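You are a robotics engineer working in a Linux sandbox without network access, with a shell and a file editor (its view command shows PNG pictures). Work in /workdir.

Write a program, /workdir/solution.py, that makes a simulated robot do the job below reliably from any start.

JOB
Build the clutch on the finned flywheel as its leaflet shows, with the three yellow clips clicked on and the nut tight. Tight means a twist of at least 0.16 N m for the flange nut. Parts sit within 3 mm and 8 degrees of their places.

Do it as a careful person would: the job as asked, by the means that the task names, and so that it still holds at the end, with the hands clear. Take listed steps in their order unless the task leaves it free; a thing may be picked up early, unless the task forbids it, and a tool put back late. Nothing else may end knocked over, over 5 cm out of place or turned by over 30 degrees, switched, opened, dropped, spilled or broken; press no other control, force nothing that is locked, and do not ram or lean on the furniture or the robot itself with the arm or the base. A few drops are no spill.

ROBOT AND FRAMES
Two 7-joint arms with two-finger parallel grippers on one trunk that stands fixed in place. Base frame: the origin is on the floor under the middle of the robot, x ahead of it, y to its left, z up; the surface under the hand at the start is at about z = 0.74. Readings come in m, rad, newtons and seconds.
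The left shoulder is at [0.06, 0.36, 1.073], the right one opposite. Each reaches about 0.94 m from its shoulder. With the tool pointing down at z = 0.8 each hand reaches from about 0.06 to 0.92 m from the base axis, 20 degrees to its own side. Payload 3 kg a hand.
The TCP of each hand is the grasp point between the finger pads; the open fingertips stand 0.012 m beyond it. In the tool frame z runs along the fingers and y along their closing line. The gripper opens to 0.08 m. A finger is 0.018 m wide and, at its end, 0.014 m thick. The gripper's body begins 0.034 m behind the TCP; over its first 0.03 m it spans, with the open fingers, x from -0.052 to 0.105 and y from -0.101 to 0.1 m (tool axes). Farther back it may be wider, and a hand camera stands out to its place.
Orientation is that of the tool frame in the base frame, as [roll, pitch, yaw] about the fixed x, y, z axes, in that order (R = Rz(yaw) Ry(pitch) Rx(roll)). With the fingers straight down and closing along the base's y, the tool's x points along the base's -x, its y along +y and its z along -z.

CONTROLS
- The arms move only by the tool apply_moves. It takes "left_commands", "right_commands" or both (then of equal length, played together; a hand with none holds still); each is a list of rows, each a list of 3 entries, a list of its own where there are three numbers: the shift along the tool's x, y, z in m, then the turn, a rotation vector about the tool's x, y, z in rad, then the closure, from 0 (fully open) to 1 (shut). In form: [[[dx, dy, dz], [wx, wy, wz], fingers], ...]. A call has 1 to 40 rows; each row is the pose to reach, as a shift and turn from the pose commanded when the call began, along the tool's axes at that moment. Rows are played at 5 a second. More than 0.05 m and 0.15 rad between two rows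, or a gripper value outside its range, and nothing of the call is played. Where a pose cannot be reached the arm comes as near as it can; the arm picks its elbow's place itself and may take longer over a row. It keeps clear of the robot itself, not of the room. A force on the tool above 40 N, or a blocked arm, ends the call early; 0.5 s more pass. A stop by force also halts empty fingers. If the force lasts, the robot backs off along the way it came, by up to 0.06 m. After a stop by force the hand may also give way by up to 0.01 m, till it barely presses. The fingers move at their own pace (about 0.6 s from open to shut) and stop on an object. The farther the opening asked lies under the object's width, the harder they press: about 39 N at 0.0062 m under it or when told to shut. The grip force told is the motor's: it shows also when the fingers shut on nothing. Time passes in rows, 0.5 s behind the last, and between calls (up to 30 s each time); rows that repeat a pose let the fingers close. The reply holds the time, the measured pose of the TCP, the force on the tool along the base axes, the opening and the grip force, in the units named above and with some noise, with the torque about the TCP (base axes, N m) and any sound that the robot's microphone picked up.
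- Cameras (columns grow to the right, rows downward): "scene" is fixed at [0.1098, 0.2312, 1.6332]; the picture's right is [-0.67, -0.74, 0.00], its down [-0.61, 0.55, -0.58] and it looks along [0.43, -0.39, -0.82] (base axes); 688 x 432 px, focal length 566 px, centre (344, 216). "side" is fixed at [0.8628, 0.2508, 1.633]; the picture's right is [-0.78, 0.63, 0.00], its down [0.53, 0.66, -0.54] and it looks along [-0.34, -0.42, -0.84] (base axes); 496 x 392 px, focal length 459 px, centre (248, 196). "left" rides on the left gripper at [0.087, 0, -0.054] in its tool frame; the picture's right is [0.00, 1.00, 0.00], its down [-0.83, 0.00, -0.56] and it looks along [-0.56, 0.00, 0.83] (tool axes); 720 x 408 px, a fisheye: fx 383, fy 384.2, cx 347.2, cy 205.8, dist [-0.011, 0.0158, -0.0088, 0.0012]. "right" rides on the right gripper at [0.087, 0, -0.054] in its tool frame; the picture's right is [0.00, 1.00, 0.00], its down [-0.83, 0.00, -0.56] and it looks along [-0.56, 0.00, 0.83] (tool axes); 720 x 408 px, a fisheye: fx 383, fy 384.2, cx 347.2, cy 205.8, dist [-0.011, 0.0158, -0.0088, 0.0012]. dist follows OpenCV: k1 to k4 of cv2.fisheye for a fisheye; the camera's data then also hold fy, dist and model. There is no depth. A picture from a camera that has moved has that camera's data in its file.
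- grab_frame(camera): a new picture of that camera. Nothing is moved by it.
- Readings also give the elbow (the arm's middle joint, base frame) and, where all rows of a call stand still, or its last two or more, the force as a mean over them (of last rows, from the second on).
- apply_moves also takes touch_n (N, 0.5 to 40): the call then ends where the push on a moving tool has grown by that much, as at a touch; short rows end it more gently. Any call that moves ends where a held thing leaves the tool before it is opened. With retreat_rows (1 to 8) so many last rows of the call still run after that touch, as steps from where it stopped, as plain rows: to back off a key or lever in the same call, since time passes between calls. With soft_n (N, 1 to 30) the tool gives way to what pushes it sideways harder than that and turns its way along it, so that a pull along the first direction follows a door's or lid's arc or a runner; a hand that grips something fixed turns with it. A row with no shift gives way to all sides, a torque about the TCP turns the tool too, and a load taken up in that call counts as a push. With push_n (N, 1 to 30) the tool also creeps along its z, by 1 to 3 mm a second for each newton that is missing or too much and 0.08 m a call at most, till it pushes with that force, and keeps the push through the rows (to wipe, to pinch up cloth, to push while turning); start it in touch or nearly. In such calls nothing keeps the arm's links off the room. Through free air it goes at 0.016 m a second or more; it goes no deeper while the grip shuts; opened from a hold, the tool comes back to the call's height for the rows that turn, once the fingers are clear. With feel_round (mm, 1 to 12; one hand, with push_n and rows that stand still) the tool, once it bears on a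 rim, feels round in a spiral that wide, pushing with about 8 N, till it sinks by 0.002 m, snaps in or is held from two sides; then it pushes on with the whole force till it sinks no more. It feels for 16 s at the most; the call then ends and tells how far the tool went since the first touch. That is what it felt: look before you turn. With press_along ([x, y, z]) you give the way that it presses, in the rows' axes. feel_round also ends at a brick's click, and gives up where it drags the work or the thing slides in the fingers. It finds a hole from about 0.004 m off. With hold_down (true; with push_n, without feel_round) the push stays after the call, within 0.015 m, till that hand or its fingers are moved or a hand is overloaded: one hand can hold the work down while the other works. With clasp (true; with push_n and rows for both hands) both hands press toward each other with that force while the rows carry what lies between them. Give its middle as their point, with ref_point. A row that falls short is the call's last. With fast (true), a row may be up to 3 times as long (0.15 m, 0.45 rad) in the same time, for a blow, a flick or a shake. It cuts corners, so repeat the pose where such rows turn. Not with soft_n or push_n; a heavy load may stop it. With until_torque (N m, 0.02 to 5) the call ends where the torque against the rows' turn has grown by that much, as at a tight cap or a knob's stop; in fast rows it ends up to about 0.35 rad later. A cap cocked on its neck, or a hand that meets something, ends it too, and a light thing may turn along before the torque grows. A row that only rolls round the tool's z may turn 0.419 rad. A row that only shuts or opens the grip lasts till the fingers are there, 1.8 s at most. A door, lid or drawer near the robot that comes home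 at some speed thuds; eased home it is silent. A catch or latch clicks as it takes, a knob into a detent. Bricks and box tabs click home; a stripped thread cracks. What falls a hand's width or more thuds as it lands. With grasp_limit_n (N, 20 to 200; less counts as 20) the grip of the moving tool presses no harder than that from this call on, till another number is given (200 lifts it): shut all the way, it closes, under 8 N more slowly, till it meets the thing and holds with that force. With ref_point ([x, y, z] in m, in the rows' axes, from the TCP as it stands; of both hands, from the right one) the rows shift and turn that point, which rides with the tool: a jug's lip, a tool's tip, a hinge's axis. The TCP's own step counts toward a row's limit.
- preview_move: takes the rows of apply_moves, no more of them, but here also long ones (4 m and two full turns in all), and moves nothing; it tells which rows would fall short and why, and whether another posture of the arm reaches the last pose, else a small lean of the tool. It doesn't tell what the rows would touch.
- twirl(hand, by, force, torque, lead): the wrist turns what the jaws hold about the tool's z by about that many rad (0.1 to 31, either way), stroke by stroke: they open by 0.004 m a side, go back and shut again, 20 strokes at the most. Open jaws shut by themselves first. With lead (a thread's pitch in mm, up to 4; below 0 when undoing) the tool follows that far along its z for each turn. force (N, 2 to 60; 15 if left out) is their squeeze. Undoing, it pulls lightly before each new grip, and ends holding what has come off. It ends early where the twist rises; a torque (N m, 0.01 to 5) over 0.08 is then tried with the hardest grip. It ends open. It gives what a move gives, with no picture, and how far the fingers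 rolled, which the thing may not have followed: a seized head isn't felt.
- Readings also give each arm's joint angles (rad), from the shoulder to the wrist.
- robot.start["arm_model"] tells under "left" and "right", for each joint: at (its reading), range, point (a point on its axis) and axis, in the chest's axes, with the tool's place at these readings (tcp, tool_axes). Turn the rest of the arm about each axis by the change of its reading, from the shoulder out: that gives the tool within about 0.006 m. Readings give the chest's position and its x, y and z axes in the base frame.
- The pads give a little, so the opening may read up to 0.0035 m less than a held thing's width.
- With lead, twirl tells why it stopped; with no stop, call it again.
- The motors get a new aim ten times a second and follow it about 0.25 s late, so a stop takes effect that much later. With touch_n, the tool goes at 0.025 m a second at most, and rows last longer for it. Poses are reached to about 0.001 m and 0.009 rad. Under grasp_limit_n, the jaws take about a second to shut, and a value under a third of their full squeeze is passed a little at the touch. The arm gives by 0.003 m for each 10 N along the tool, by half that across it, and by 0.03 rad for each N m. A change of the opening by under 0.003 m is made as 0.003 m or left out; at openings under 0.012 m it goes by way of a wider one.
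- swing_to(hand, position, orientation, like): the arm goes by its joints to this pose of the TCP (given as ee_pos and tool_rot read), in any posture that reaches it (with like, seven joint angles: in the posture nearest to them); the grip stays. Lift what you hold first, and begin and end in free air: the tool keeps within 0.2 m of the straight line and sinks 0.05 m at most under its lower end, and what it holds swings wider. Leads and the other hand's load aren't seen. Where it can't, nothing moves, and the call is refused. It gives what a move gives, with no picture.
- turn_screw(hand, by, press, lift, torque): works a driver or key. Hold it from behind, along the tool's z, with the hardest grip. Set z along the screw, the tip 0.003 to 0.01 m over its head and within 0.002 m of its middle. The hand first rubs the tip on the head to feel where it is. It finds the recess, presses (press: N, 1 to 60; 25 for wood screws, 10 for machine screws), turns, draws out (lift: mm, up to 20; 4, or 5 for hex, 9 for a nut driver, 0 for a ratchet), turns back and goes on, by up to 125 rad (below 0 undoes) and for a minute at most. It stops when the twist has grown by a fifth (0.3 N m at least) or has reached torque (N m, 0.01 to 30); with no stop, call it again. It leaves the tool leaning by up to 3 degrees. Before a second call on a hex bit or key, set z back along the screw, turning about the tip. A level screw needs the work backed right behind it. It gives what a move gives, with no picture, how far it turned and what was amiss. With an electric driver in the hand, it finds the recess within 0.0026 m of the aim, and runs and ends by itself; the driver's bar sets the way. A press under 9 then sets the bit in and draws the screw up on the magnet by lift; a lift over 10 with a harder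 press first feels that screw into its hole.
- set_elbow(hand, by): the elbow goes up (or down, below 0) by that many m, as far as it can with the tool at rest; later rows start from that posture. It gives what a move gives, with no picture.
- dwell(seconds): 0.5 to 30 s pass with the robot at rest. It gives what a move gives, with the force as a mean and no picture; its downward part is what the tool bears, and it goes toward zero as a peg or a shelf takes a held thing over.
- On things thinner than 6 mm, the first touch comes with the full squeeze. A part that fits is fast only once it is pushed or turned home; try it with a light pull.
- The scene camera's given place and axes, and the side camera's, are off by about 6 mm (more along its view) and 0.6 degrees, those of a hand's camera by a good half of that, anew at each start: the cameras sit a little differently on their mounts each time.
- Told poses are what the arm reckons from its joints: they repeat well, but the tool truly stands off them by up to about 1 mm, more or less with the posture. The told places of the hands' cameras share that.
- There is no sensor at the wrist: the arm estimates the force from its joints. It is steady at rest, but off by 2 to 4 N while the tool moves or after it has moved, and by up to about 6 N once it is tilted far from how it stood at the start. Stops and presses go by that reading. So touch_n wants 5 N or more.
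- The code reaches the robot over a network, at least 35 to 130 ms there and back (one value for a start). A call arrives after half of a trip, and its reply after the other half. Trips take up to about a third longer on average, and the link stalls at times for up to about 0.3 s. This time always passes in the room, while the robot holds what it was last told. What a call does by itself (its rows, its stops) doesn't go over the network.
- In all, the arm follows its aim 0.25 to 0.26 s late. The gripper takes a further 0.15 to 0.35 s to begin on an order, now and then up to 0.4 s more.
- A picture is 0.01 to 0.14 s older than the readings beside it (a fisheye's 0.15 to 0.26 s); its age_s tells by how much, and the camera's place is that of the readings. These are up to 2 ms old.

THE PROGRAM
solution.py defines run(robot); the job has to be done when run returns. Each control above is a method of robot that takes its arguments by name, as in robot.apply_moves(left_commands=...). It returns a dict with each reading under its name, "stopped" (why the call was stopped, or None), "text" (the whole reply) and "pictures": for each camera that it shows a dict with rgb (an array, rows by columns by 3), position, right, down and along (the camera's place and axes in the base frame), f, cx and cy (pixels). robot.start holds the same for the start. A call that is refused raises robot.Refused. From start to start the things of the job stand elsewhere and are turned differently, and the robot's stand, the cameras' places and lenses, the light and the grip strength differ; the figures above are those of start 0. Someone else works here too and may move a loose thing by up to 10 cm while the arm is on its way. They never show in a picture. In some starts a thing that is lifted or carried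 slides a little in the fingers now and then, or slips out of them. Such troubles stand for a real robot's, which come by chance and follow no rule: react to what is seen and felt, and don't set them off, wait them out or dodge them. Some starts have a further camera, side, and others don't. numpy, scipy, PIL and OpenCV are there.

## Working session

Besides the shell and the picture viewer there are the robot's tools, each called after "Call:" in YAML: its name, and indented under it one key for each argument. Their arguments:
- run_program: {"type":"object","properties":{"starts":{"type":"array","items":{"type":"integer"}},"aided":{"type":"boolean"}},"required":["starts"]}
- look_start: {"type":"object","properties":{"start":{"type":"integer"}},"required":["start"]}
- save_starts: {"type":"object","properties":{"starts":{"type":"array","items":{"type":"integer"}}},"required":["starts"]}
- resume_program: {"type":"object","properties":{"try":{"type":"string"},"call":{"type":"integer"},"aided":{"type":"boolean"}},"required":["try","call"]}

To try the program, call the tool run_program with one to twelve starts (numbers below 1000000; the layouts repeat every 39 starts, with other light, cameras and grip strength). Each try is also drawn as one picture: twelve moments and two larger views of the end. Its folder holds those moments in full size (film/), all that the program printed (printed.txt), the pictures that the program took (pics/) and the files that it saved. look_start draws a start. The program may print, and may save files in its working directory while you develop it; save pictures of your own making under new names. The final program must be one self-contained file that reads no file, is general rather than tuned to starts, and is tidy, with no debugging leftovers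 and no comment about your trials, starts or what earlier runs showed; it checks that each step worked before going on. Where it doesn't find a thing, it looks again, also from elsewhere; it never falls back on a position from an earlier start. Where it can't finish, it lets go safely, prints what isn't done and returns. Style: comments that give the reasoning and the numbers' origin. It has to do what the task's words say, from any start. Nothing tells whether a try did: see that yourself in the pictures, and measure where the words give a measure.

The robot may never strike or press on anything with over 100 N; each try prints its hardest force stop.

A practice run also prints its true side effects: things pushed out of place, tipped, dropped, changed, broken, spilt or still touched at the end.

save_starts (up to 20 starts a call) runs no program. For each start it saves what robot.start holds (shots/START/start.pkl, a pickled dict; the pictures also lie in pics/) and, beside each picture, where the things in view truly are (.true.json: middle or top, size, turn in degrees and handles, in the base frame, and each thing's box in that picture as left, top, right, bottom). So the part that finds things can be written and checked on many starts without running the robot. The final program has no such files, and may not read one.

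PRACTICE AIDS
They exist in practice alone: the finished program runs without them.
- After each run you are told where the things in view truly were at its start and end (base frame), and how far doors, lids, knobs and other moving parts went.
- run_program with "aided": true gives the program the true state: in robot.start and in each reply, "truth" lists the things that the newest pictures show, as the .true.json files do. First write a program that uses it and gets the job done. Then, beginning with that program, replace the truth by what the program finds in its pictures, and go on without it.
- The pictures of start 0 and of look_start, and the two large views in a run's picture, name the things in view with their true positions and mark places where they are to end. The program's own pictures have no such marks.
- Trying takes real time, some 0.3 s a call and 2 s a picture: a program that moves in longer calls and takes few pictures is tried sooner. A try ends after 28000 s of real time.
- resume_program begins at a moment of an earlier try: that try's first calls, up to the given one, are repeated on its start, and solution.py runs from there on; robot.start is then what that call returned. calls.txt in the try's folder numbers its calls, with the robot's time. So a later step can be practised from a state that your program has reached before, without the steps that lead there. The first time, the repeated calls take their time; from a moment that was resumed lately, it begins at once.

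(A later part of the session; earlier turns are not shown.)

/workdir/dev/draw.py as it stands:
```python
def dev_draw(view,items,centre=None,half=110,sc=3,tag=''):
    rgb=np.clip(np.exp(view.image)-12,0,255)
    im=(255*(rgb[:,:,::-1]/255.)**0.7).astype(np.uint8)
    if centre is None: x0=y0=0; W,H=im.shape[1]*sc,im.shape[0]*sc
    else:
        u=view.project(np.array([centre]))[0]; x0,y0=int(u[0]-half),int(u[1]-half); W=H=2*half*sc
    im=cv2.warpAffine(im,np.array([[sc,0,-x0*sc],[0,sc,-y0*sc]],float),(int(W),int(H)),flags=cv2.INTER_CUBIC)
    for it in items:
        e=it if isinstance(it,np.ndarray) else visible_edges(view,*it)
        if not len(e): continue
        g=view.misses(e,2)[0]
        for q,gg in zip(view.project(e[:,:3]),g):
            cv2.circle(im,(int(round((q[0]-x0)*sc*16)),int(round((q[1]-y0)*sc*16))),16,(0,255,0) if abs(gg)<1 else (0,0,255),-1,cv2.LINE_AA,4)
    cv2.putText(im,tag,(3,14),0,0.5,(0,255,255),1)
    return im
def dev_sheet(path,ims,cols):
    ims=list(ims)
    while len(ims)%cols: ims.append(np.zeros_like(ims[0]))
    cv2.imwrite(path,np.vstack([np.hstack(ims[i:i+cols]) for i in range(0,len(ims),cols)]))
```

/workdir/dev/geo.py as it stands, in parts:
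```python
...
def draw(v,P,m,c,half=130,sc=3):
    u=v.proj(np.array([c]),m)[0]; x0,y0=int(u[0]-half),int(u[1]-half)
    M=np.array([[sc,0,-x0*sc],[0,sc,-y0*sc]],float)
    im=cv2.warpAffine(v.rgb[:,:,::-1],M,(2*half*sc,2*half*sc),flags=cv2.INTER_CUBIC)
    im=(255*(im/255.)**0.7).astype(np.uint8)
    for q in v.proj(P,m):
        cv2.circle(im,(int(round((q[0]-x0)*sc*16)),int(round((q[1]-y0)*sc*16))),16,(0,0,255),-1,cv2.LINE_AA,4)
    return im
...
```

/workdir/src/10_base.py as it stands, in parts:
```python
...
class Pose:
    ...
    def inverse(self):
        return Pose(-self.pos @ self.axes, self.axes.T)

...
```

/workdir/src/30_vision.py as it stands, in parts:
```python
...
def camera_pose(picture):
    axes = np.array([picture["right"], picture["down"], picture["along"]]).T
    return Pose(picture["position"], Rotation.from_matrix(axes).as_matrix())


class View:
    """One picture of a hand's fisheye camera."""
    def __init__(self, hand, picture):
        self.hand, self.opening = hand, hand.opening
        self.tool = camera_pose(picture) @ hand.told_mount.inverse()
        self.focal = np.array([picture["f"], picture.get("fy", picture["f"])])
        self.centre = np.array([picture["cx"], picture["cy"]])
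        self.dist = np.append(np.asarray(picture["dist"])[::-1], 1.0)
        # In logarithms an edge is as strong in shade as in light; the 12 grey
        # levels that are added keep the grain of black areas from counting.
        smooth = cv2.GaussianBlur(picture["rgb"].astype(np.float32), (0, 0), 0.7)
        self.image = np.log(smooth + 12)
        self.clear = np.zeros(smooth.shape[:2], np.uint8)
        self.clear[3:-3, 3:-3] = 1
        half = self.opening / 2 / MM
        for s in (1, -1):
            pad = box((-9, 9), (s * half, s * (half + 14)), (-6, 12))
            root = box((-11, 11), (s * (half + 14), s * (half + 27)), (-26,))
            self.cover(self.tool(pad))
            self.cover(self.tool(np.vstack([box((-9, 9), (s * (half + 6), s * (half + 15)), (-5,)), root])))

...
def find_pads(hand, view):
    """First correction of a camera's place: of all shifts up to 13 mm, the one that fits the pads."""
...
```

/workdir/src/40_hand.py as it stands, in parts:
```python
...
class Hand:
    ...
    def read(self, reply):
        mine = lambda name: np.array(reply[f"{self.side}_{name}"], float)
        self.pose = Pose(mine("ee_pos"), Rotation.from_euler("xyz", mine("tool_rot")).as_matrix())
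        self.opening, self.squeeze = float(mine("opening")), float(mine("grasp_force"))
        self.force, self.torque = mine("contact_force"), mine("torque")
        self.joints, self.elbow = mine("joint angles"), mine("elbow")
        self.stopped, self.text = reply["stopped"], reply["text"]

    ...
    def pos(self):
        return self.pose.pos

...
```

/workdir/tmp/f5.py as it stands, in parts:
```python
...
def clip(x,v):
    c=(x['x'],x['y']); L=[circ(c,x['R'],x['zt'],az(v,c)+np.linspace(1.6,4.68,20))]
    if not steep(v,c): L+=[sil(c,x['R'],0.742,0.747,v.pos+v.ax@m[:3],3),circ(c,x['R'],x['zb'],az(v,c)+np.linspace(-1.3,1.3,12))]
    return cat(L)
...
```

View /workdir/tmp/m.png

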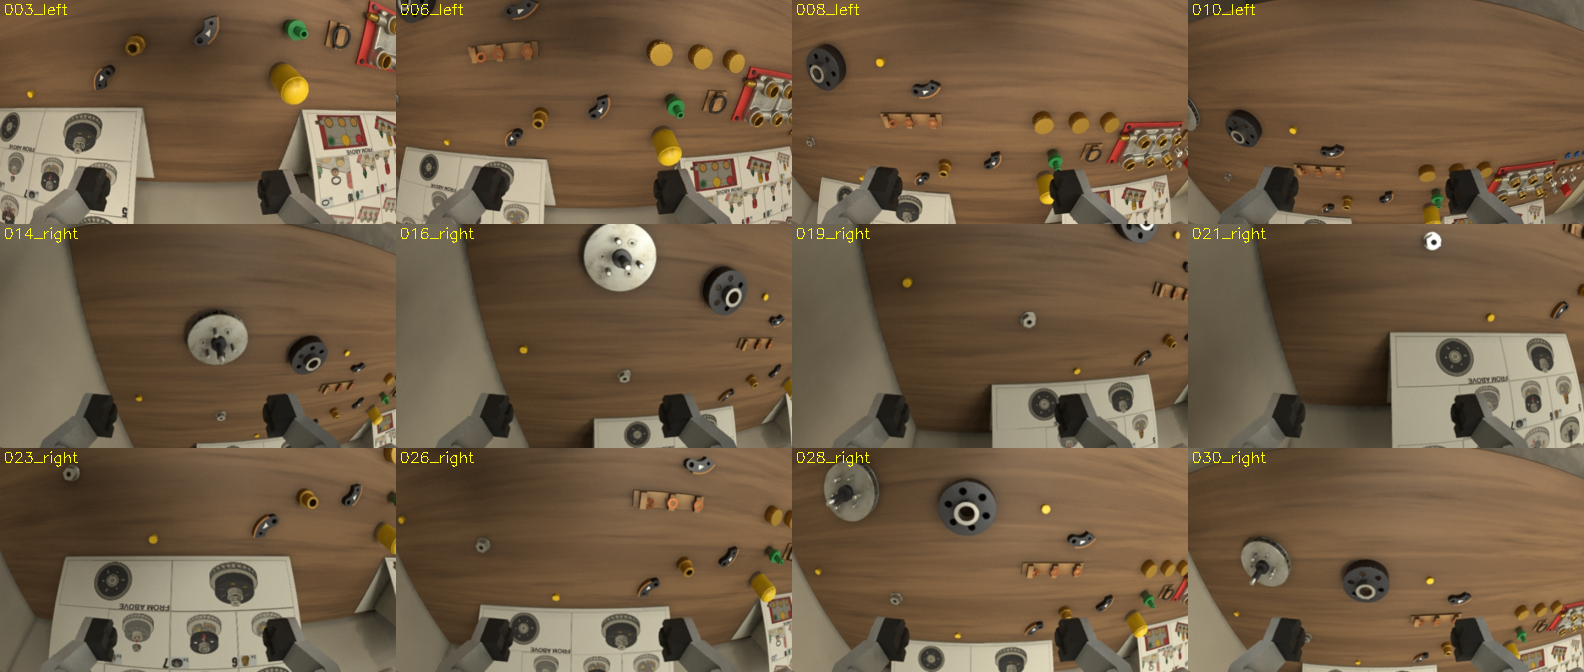

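Call:
run_program:
  starts: [55,57,58,60,63,66,68,74]
  aided: true

```text
start 55: the program ran to its end; ended at 27 s after 26 calls; force stops 0; side effects: none; picture: runs/018_start55/film.png
truly, at the start (base frame, m): finned flywheel middle [0.624, -0.105, 0.776], turned 78.0 degrees; copper shim middle [0.695, 0.086, 0.756], turned -90.0 degrees; clutch shoe middle [0.602, 0.03, 0.746], turned 125.0 degrees; copper shim middle [0.697, 0.054, 0.747], turned -90.0 degrees; clutch shoe middle [0.628, 0.128, 0.746], turned 78.0 degrees; copper shim middle [0.696, 0.009, 0.747], turned -82.0 degrees; clutch shoe middle [0.634, -0.209, 0.746], turned 95.0 degrees; bronze bush middle [0.735, -0.262, 0.756], turned -123.0 degrees; clutch drum middle [0.873, -0.415, 0.76], turned 120.0 degrees; pivot clip middle [0.686, -0.301, 0.744], turned 28.0 degrees; pivot clip middle [0.841, -0.094, 0.744], turned -50.0 degrees; pivot clip middle [0.769, -0.175, 0.744], turned -69.0 degrees; flange nut middle [0.663, -0.365, 0.747], turned 90.0 degrees; valve cap middle [0.695, 0.281, 0.751], turned -90.0 degrees; inlet strainer middle [0.78, 0.32, 0.766], turned -90.0 degrees; valve cap middle [0.695, 0.353, 0.751], turned -90.0 degrees
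truly, at the end (base frame, m): finned flywheel middle [0.624, -0.105, 0.776], turned 78.0 degrees; copper shim middle [0.695, 0.086, 0.756], turned -90.0 degrees; clutch shoe middle [0.602, 0.03, 0.746], turned 125.0 degrees; copper shim middle [0.697, 0.054, 0.747], turned -90.0 degrees; clutch shoe middle [0.628, 0.128, 0.746], turned 78.0 degrees; copper shim middle [0.696, 0.009, 0.747], turned -82.0 degrees; clutch shoe middle [0.634, -0.209, 0.746], turned 95.0 degrees; bronze bush middle [0.735, -0.262, 0.756], turned -123.0 degrees; clutch drum middle [0.873, -0.415, 0.76], turned 120.0 degrees; pivot clip middle [0.686, -0.301, 0.744], turned 28.0 degrees; pivot clip middle [0.841, -0.094, 0.744], turned -50.0 degrees; pivot clip middle [0.769, -0.175, 0.744], turned -69.0 degrees; flange nut middle [0.663, -0.365, 0.747], turned 90.0 degrees

start 57: the program ran to its end; ended at 27 s after 26 calls; force stops 0; side effects: none; picture: runs/018_start57/film.png
truly, at the start (base frame, m): finned flywheel middle [0.564, -0.082, 0.776], turned 23.0 degrees; copper shim middle [0.695, 0.086, 0.756], turned -90.0 degrees; clutch shoe middle [0.866, -0.159, 0.746], turned -159.0 degrees; copper shim middle [0.691, 0.029, 0.751], turned -96.0 degrees; clutch shoe middle [0.589, 0.114, 0.746], turned -10.0 degrees; copper shim middle [0.695, -0.006, 0.756], turned -90.0 degrees; clutch shoe middle [0.861, 0.09, 0.746], turned -175.0 degrees; bronze bush middle [0.746, -0.314, 0.756], turned 180.0 degrees; clutch drum middle [0.581, -0.298, 0.76], turned -108.0 degrees; pivot clip middle [0.668, -0.16, 0.744], turned -108.0 degrees; pivot clip middle [0.738, -0.106, 0.744], turned 30.0 degrees; pivot clip middle [0.656, -0.393, 0.744], turned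 5.0 degrees; flange nut middle [0.722, -0.414, 0.747], turned -140.0 degrees; valve cap middle [0.695, 0.281, 0.751], turned -90.0 degrees; inlet strainer middle [0.78, 0.32, 0.766], turned -90.0 degrees; valve cap middle [0.695, 0.353, 0.751], turned -90.0 degrees
truly, at the end (base frame, m): finned flywheel middle [0.564, -0.082, 0.776], turned 23.0 degrees; copper shim middle [0.695, 0.086, 0.756], turned -90.0 degrees; clutch shoe middle [0.866, -0.159, 0.746], turned -159.0 degrees; copper shim middle [0.691, 0.029, 0.751], turned -96.0 degrees; clutch shoe middle [0.589, 0.114, 0.746], turned -10.0 degrees; copper shim middle [0.695, -0.006, 0.756], turned -90.0 degrees; clutch shoe middle [0.861, 0.09, 0.746], turned -175.0 degrees; bronze bush middle [0.746, -0.314, 0.756], turned 180.0 degrees; clutch drum middle [0.581, -0.298, 0.76], turned -108.0 degrees; pivot clip middle [0.668, -0.16, 0.744], turned -108.0 degrees; pivot clip middle [0.738, -0.106, 0.744], turned 30.0 degrees; pivot clip middle [0.656, -0.393, 0.744], turned 5.0 degrees; flange nut middle [0.722, -0.414, 0.747], turned -140.0 degrees

start 58: the program ran to its end; ended at 29 s after 26 calls; force stops 0; side effects: none; picture: runs/018_start58/film.png
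truly, at the start (base frame, m): finned flywheel middle [0.751, 0.176, 0.776], turned -104.0 degrees; copper shim middle [0.595, 0.086, 0.756], turned -90.0 degrees; clutch shoe middle [0.598, -0.095, 0.746], turned -165.0 degrees; copper shim middle [0.595, 0.04, 0.756], turned -90.0 degrees; clutch shoe middle [0.753, -0.096, 0.746], turned -173.0 degrees; copper shim middle [0.599, 0.008, 0.747], turned -88.0 degrees; clutch shoe middle [0.453, 0.094, 0.746], turned -174.0 degrees; bronze bush middle [0.487, -0.1, 0.756], turned 112.0 degrees; clutch drum middle [0.686, -0.407, 0.76], turned 112.0 degrees; pivot clip middle [0.735, -0.208, 0.744], turned 54.0 degrees; pivot clip middle [0.52, -0.007, 0.744], turned -77.0 degrees; pivot clip middle [0.608, -0.27, 0.744], turned 115.0 degrees; flange nut middle [0.68, -0.095, 0.747], turned 14.0 degrees; valve cap middle [0.595, 0.281, 0.751], turned -90.0 degrees; valve cap middle [0.595, 0.353, 0.751], turned -90.0 degrees; valve cap middle [0.595, 0.425, 0.751], turned -90.0 degrees
truly, at the end (base frame, m): finned flywheel middle [0.751, 0.176, 0.776], turned -104.0 degrees; copper shim middle [0.595, 0.086, 0.756], turned -90.0 degrees; clutch shoe middle [0.598, -0.095, 0.746], turned -165.0 degrees; copper shim middle [0.595, 0.04, 0.756], turned -90.0 degrees; clutch shoe middle [0.753, -0.096, 0.746], turned -173.0 degrees; copper shim middle [0.599, 0.008, 0.747], turned -88.0 degrees; clutch shoe middle [0.453, 0.094, 0.746], turned -174.0 degrees; bronze bush middle [0.487, -0.1, 0.756], turned 112.0 degrees; clutch drum middle [0.686, -0.407, 0.76], turned 112.0 degrees; pivot clip middle [0.735, -0.208, 0.744], turned 54.0 degrees; pivot clip middle [0.52, -0.007, 0.744], turned -77.0 degrees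; pivot clip middle [0.608, -0.27, 0.744], turned 115.0 degrees; flange nut middle [0.68, -0.095, 0.747], turned 14.0 degrees; valve cap middle [0.595, 0.425, 0.751], turned -90.0 degrees; valve cap middle [0.595, 0.353, 0.751], turned -90.0 degrees; valve cap middle [0.595, 0.281, 0.751], turned -90.0 degrees

start 60: the program ran to its end; ended at 29 s after 26 calls; force stops 0; side effects: none; picture: runs/018_start60/film.png
truly, at the start (base frame, m): finned flywheel middle [0.73, -0.159, 0.776], turned -83.0 degrees; copper shim middle [0.645, 0.086, 0.756], turned -90.0 degrees; clutch shoe middle [0.653, 0.178, 0.746], turned -92.0 degrees; copper shim middle [0.645, 0.04, 0.756], turned -90.0 degrees; clutch shoe middle [0.558, -0.156, 0.746], turned -140.0 degrees; copper shim middle [0.645, -0.006, 0.756], turned -90.0 degrees; clutch shoe middle [0.556, -0.066, 0.746], turned -27.0 degrees; bronze bush middle [0.756, -0.026, 0.756], turned 177.0 degrees; clutch drum middle [0.752, -0.304, 0.76], turned -8.0 degrees; pivot clip middle [0.668, -0.408, 0.744], turned 163.0 degrees; pivot clip middle [0.486, -0.134, 0.744], turned 40.0 degrees; pivot clip middle [0.533, -0.363, 0.744], turned 8.0 degrees; flange nut middle [0.896, -0.375, 0.747], turned 41.0 degrees; valve cap middle [0.645, 0.281, 0.751], turned -90.0 degrees; valve cap middle [0.645, 0.353, 0.751], turned -90.0 degrees
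truly, at the end (base frame, m): finned flywheel middle [0.73, -0.159, 0.776], turned -83.0 degrees; copper shim middle [0.645, 0.086, 0.756], turned -90.0 degrees; clutch shoe middle [0.653, 0.178, 0.746], turned -92.0 degrees; copper shim middle [0.645, 0.04, 0.756], turned -90.0 degrees; clutch shoe middle [0.558, -0.156, 0.746], turned -140.0 degrees; copper shim middle [0.645, -0.006, 0.756], turned -90.0 degrees; clutch shoe middle [0.556, -0.066, 0.746], turned -27.0 degrees; bronze bush middle [0.756, -0.026, 0.756], turned 177.0 degrees; clutch drum middle [0.752, -0.304, 0.76], turned -8.0 degrees; pivot clip middle [0.668, -0.408, 0.744], turned 163.0 degrees; pivot clip middle [0.486, -0.134, 0.744], turned 40.0 degrees; pivot clip middle [0.533, -0.363, 0.744], turned 8.0 degrees; flange nut middle [0.896, -0.375, 0.747], turned 41.0 degrees

start 63: the program ran to its end; ended at 28 s after 26 calls; force stops 0; side effects: none; picture: runs/018_start63/film.png
truly, at the start (base frame, m): finned flywheel middle [0.705, -0.188, 0.776], turned 10.0 degrees; copper shim middle [0.695, 0.086, 0.756], turned -90.0 degrees; clutch shoe middle [0.627, -0.007, 0.746], turned 31.0 degrees; copper shim middle [0.695, 0.04, 0.756], turned -90.0 degrees; clutch shoe middle [0.503, -0.017, 0.746], turned 169.0 degrees; copper shim middle [0.695, -0.006, 0.756], turned -90.0 degrees; clutch shoe middle [0.754, -0.084, 0.746], turned 39.0 degrees; bronze bush middle [0.873, -0.119, 0.756], turned -38.0 degrees; clutch drum middle [0.724, -0.447, 0.76], turned -70.0 degrees; pivot clip middle [0.711, -0.285, 0.744], turned 128.0 degrees; pivot clip middle [0.598, -0.384, 0.744], turned -130.0 degrees; pivot clip middle [0.857, -0.225, 0.744], turned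 28.0 degrees; flange nut middle [0.544, -0.178, 0.747], turned 94.0 degrees; valve cap middle [0.695, 0.281, 0.751], turned -90.0 degrees; inlet strainer middle [0.78, 0.32, 0.766], turned -90.0 degrees; valve cap middle [0.695, 0.353, 0.751], turned -90.0 degrees
truly, at the end (base frame, m): finned flywheel middle [0.705, -0.188, 0.776], turned 10.0 degrees; copper shim middle [0.695, 0.086, 0.756], turned -90.0 degrees; clutch shoe middle [0.627, -0.007, 0.746], turned 31.0 degrees; copper shim middle [0.695, 0.04, 0.756], turned -90.0 degrees; clutch shoe middle [0.503, -0.017, 0.746], turned 169.0 degrees; copper shim middle [0.695, -0.006, 0.756], turned -90.0 degrees; clutch shoe middle [0.754, -0.084, 0.746], turned 39.0 degrees; bronze bush middle [0.873, -0.119, 0.756], turned -38.0 degrees; clutch drum middle [0.724, -0.447, 0.76], turned -70.0 degrees; pivot clip middle [0.711, -0.285, 0.744], turned 128.0 degrees; pivot clip middle [0.598, -0.384, 0.744], turned -130.0 degrees; pivot clip middle [0.857, -0.225, 0.744], turned 28.0 degrees; flange nut middle [0.544, -0.178, 0.747], turned 94.0 degrees

start 66: the program ran to its end; ended at 28 s after 26 calls; force stops 0; side effects: none; picture: runs/018_start66/film.png
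truly, at the start (base frame, m): finned flywheel middle [0.667, -0.178, 0.776], turned 82.0 degrees; copper shim middle [0.695, 0.036, 0.756], turned -90.0 degrees; clutch shoe middle [0.644, -0.346, 0.746], turned 64.0 degrees; copper shim middle [0.695, -0.01, 0.756], turned -90.0 degrees; clutch shoe middle [0.552, -0.059, 0.746], turned -173.0 degrees; copper shim middle [0.695, -0.056, 0.756], turned -90.0 degrees; clutch shoe middle [0.798, 0.057, 0.746], turned -19.0 degrees; bronze bush middle [0.863, -0.142, 0.756], turned 33.0 degrees; clutch drum middle [0.755, -0.422, 0.76], turned 56.0 degrees; pivot clip middle [0.84, -0.189, 0.744], turned -115.0 degrees; pivot clip middle [0.545, -0.246, 0.744], turned -87.0 degrees; pivot clip middle [0.781, -0.203, 0.744], turned -128.0 degrees; flange nut middle [0.629, -0.411, 0.747], turned 179.0 degrees; valve cap middle [0.695, 0.231, 0.751], turned -90.0 degrees; valve cap middle [0.695, 0.303, 0.751], turned -90.0 degrees; inlet strainer middle [0.78, 0.27, 0.766], turned -90.0 degrees
truly, at the end (base frame, m): finned flywheel middle [0.667, -0.178, 0.776], turned 82.0 degrees; copper shim middle [0.695, 0.036, 0.756], turned -90.0 degrees; clutch shoe middle [0.644, -0.346, 0.746], turned 64.0 degrees; copper shim middle [0.695, -0.01, 0.756], turned -90.0 degrees; clutch shoe middle [0.552, -0.059, 0.746], turned -173.0 degrees; copper shim middle [0.695, -0.056, 0.756], turned -90.0 degrees; clutch shoe middle [0.798, 0.057, 0.746], turned -19.0 degrees; bronze bush middle [0.863, -0.142, 0.756], turned 33.0 degrees; clutch drum middle [0.755, -0.422, 0.76], turned 56.0 degrees; pivot clip middle [0.84, -0.189, 0.744], turned -115.0 degrees; pivot clip middle [0.545, -0.246, 0.744], turned -87.0 degrees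; pivot clip middle [0.781, -0.203, 0.744], turned -128.0 degrees; flange nut middle [0.629, -0.411, 0.747], turned 179.0 degrees

start 68: the program ran to its end; ended at 28 s after 26 calls; force stops 0; side effects: none; picture: runs/018_start68/film.png
truly, at the start (base frame, m): finned flywheel middle [0.651, -0.15, 0.776], turned 165.0 degrees; copper shim middle [0.589, 0.087, 0.756], turned -92.0 degrees; clutch shoe middle [0.76, -0.104, 0.746], turned 161.0 degrees; copper shim middle [0.592, 0.052, 0.751], turned -94.0 degrees; clutch shoe middle [0.732, -0.016, 0.746], turned -91.0 degrees; copper shim middle [0.595, -0.006, 0.756], turned -90.0 degrees; clutch shoe middle [0.465, -0.066, 0.746], turned -16.0 degrees; bronze bush middle [0.407, -0.32, 0.756], turned 40.0 degrees; clutch drum middle [0.757, -0.404, 0.76], turned 158.0 degrees; pivot clip middle [0.583, -0.443, 0.744], turned -106.0 degrees; pivot clip middle [0.525, -0.33, 0.744], turned 143.0 degrees; pivot clip middle [0.688, -0.284, 0.744], turned 52.0 degrees; flange nut middle [0.666, 0.05, 0.747], turned -58.0 degrees; valve cap middle [0.595, 0.281, 0.751], turned -90.0 degrees; valve cap middle [0.595, 0.353, 0.751], turned -90.0 degrees; inlet strainer middle [0.68, 0.32, 0.766], turned -90.0 degrees
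truly, at the end (base frame, m): finned flywheel middle [0.651, -0.15, 0.776], turned 165.0 degrees; copper shim middle [0.589, 0.087, 0.756], turned -92.0 degrees; clutch shoe middle [0.76, -0.104, 0.746], turned 161.0 degrees; copper shim middle [0.592, 0.052, 0.751], turned -94.0 degrees; clutch shoe middle [0.732, -0.016, 0.746], turned -91.0 degrees; copper shim middle [0.595, -0.006, 0.756], turned -90.0 degrees; clutch shoe middle [0.465, -0.066, 0.746], turned -16.0 degrees; bronze bush middle [0.407, -0.32, 0.756], turned 40.0 degrees; clutch drum middle [0.757, -0.404, 0.76], turned 158.0 degrees; pivot clip middle [0.583, -0.443, 0.744], turned -106.0 degrees; pivot clip middle [0.525, -0.33, 0.744], turned 143.0 degrees; pivot clip middle [0.688, -0.284, 0.744], turned 52.0 degrees; flange nut middle [0.666, 0.05, 0.747], turned -58.0 degrees; valve cap middle [0.595, 0.425, 0.751], turned -90.0 degrees; valve cap middle [0.595, 0.353, 0.751], turned -90.0 degrees; valve cap middle [0.595, 0.281, 0.751], turned -90.0 degrees

start 74: the program ran to its end; ended at 28 s after 26 calls; force stops 0; side effects: none; picture: runs/018_start74/film.png
truly, at the start (base frame, m): finned flywheel middle [0.64, -0.267, 0.776], turned 51.0 degrees; copper shim middle [0.745, 0.036, 0.756], turned -90.0 degrees; clutch shoe middle [0.783, -0.137, 0.746], turned -146.0 degrees; copper shim middle [0.745, -0.01, 0.756], turned -90.0 degrees; clutch shoe middle [0.663, -0.106, 0.746], turned -151.0 degrees; copper shim middle [0.745, -0.056, 0.756], turned -90.0 degrees; clutch shoe middle [0.677, -0.028, 0.746], turned 131.0 degrees; bronze bush middle [0.87, -0.192, 0.756], turned 16.0 degrees; clutch drum middle [0.847, -0.496, 0.76], turned -104.0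 degrees; pivot clip middle [0.773, -0.363, 0.744], turned -7.0 degrees; pivot clip middle [0.807, -0.196, 0.744], turned -123.0 degrees; pivot clip middle [0.814, -0.296, 0.744], turned -58.0 degrees; flange nut middle [0.891, -0.113, 0.747], turned -147.0 degrees; valve cap middle [0.745, 0.231, 0.751], turned -90.0 degrees; valve cap middle [0.745, 0.303, 0.751], turned -90.0 degrees; inlet strainer middle [0.83, 0.27, 0.766], turned -90.0 degrees
truly, at the end (base frame, m): finned flywheel middle [0.64, -0.267, 0.776], turned 51.0 degrees; copper shim middle [0.745, 0.036, 0.756], turned -90.0 degrees; clutch shoe middle [0.783, -0.137, 0.746], turned -146.0 degrees; copper shim middle [0.745, -0.01, 0.756], turned -90.0 degrees; clutch shoe middle [0.663, -0.106, 0.746], turned -151.0 degrees; copper shim middle [0.745, -0.056, 0.756], turned -90.0 degrees; clutch shoe middle [0.677, -0.028, 0.746], turned 131.0 degrees; bronze bush middle [0.87, -0.192, 0.756], turned 16.0 degrees; clutch drum middle [0.847, -0.496, 0.76], turned -104.0 degrees; pivot clip middle [0.773, -0.363, 0.744], turned -7.0 degrees; pivot clip middle [0.807, -0.196, 0.744], turned -123.0 degrees; pivot clip middle [0.814, -0.296, 0.744], turned -58.0 degrees; flange nut middle [0.891, -0.113, 0.747], turned -147.0 degrees
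```

```bash
cd /workdir; python3 - <<'EOF'
import re
p='src/30_vision.py'; s=open(p).read()
s=s.replace("""        self.hand, self.opening = hand, hand.opening
        self.tool = camera_pose(picture) @ hand.told_mount.inverse()
""","""        self.hand, self.tool, self.opening = hand, hand.pose, hand.opening
""")
open(p,'w').write(s)
EOF
cat > dev/load.py <<'EOF'
import pickle,glob,sys,os,json,time
for f in sorted(glob.glob('/workdir/src/[1-8]*.py'))+['/workdir/dev/draw.py']: exec(compile(open(f).read(),f,'exec'))
np.set_printoptions(suppress=True,linewidth=200,precision=4)
class FakeHand:
    def __init__(s,d): s.told_mount=s.mount=Pose(*map(np.array,d['told'])); s.opening=d['opening']; s.side=d['side']
def load_views(pattern,hands=None):
    hands={} if hands is None else hands; out=[]
    for f in sorted(glob.glob(pattern)):
        d=pickle.load(open(f,'rb')); h=hands.setdefault(d['side'],FakeHand(d)); h.opening=d['opening']
        if 'mount' in d and not hasattr(h,'own'): h.mount=Pose(*d['mount'])
        h.pose=Pose(d['pos'],d['axes'])
        v=View(h,d['pic']); v.name=os.path.basename(f)[:-4]; v.d=d; out.append(v)
    return out
def read_pic(png):
    j=json.load(open(png[:-4]+'.json')); j['rgb']=cv2.imread(png)[:,:,::-1].copy(); return j
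def survey_views(run):
    info=json.load(open(run+'/info.json')); pngs=[p for p in sorted(glob.glob(run+'/pics/*.png')) if '000_' not in p]
    hands={}; out=[]
    for d,png in zip(info['views'],pngs):
        new=d['side'] not in hands; h=hands.setdefault(d['side'],FakeHand(d)); h.opening=d['opening']; pic=read_pic(png)
        h.pose=camera_pose(pic)@Pose(*map(np.array,d['told'])).inverse(); v=View(h,pic); v.name=png[-13:-4]; out.append(v)
    for side in hands:
        mine=[v for v in out if v.hand.side==side]; find_pads(hands[side],min(mine,key=lambda v:v.tool.pos[0]))
    return out,info['things']
SURVEYS=sorted(glob.glob('/workdir/runs/01[78]_start*'))
EOF
cat runs/017_start52/pics/003_left.json | head -c 600
cat > tmp/a.py <<'EOF'
exec(open('/workdir/dev/load.py').read())
ims=[]
for run in SURVEYS:
    vs,T=survey_views(run); v=vs[1]
    rgb=np.exp(v.image)-12; lg=np.log(np.maximum(rgb,0)+3); c=np.dstack([lg[...,0]-lg[...,1],lg[...,1]-lg[...,2]])
    ref=np.median(c[:200].reshape(-1,2),axis=0); z=(c[...,0]+1j*c[...,1])/(ref[0]+1j*ref[1])
    print(run[-8:],ref,np.median(rgb[:200].reshape(-1,3),axis=0),np.percentile(abs(z[:150]),[2,10,90,98]),np.percentile(np.angle(z[:150]),[2,10,90,98]))
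    ims.append(cv2.resize(cv2.imread(run+'/pics/'+v.name.split('/')[-1]+'.png') if 0 else np.clip(rgb[:,:,::-1],0,255).astype(np.uint8),None,fx=0.55,fy=0.55))
dev_sheet('/workdir/tmp/a.png',ims,4)
EOF
python3 tmp/a.py
```

```text
{"position": [0.6838, 0.1698, 1.0423], "right": [0.0011, 1.0, 0.0], "down": [0.826, -0.0009, 0.5637], "along": [0.5637, -0.0005, -0.826], "f": 383.0, "cx": 347.2, "cy": 205.8, "fy": 384.2, "dist": [-0.011, 0.0158, -0.0088, 0.0012], "model": "fisheye", "age_s": 0.159}_start40 [0.232  0.3075] [101.9954  79.098   56.5315] [0.2383 0.833  1.3204 2.5756] [-0.3507 -0.0478  0.3301  0.5262]
_start46 [0.2887 0.3467] [105.6975  77.4828  53.2738] [0.2989 0.8312 1.3129 2.4897] [-0.273  -0.0348  0.2653  0.4318]
_start48 [0.296 0.339] [127.4122  91.7932  63.5201] [0.855  0.909  1.1484 2.1263] [-0.197  -0.0433  0.0636  0.4165]
_start52 [0.2807 0.3593] [111.1965  82.1625  55.549 ] [0.3479 0.9017 1.1512 2.1401] [-0.155  -0.0384  0.0461  0.3774]
_start55 [0.2578 0.2725] [118.2221  89.881   66.5047] [0.1892 0.8321 1.1327 1.6859] [-0.2823 -0.0706  0.084   0.3612]
_start57 [0.2769 0.2867] [149.3141 110.676   80.5812] [0.2352 0.8413 1.1385 1.8313] [-0.1264 -0.0672  0.0693  0.2518]
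_start58 [0.3475 0.3488] [116.5371  80.1203  54.8081] [0.497  0.8631 1.2123 2.1838] [-0.3268 -0.0455  0.0676  0.4575]
_start60 [0.2051 0.2132] [113.755   90.7864  71.463 ] [0.2968 0.8533 1.2171 2.713 ] [-0.7845 -0.0649  0.0715  0.5182]
_start63 [0.2773 0.2811] [152.9374 112.1251  80.9842] [0.8006 0.862  1.1705 1.2953] [-0.0703 -0.0447  0.0428  0.1268]
_start66 [0.3399 0.3356] [147.8977 102.9862  71.5728] [0.4098 0.9282 1.0814 1.2339] [-0.0765 -0.0457  0.0497  0.1413]
_start68 [0.2627 0.3177] [110.4534  83.016   58.7478] [0.2921 0.8398 1.275  2.5104] [-0.3118 -0.0471  0.2659  0.4351]
_start74 [0.3005 0.2179] [138.6793 100.6015  79.5539] [0.8819 0.9156 1.1151 1.174 ] [-0.094  -0.0586  0.0496  0.085 ]
```

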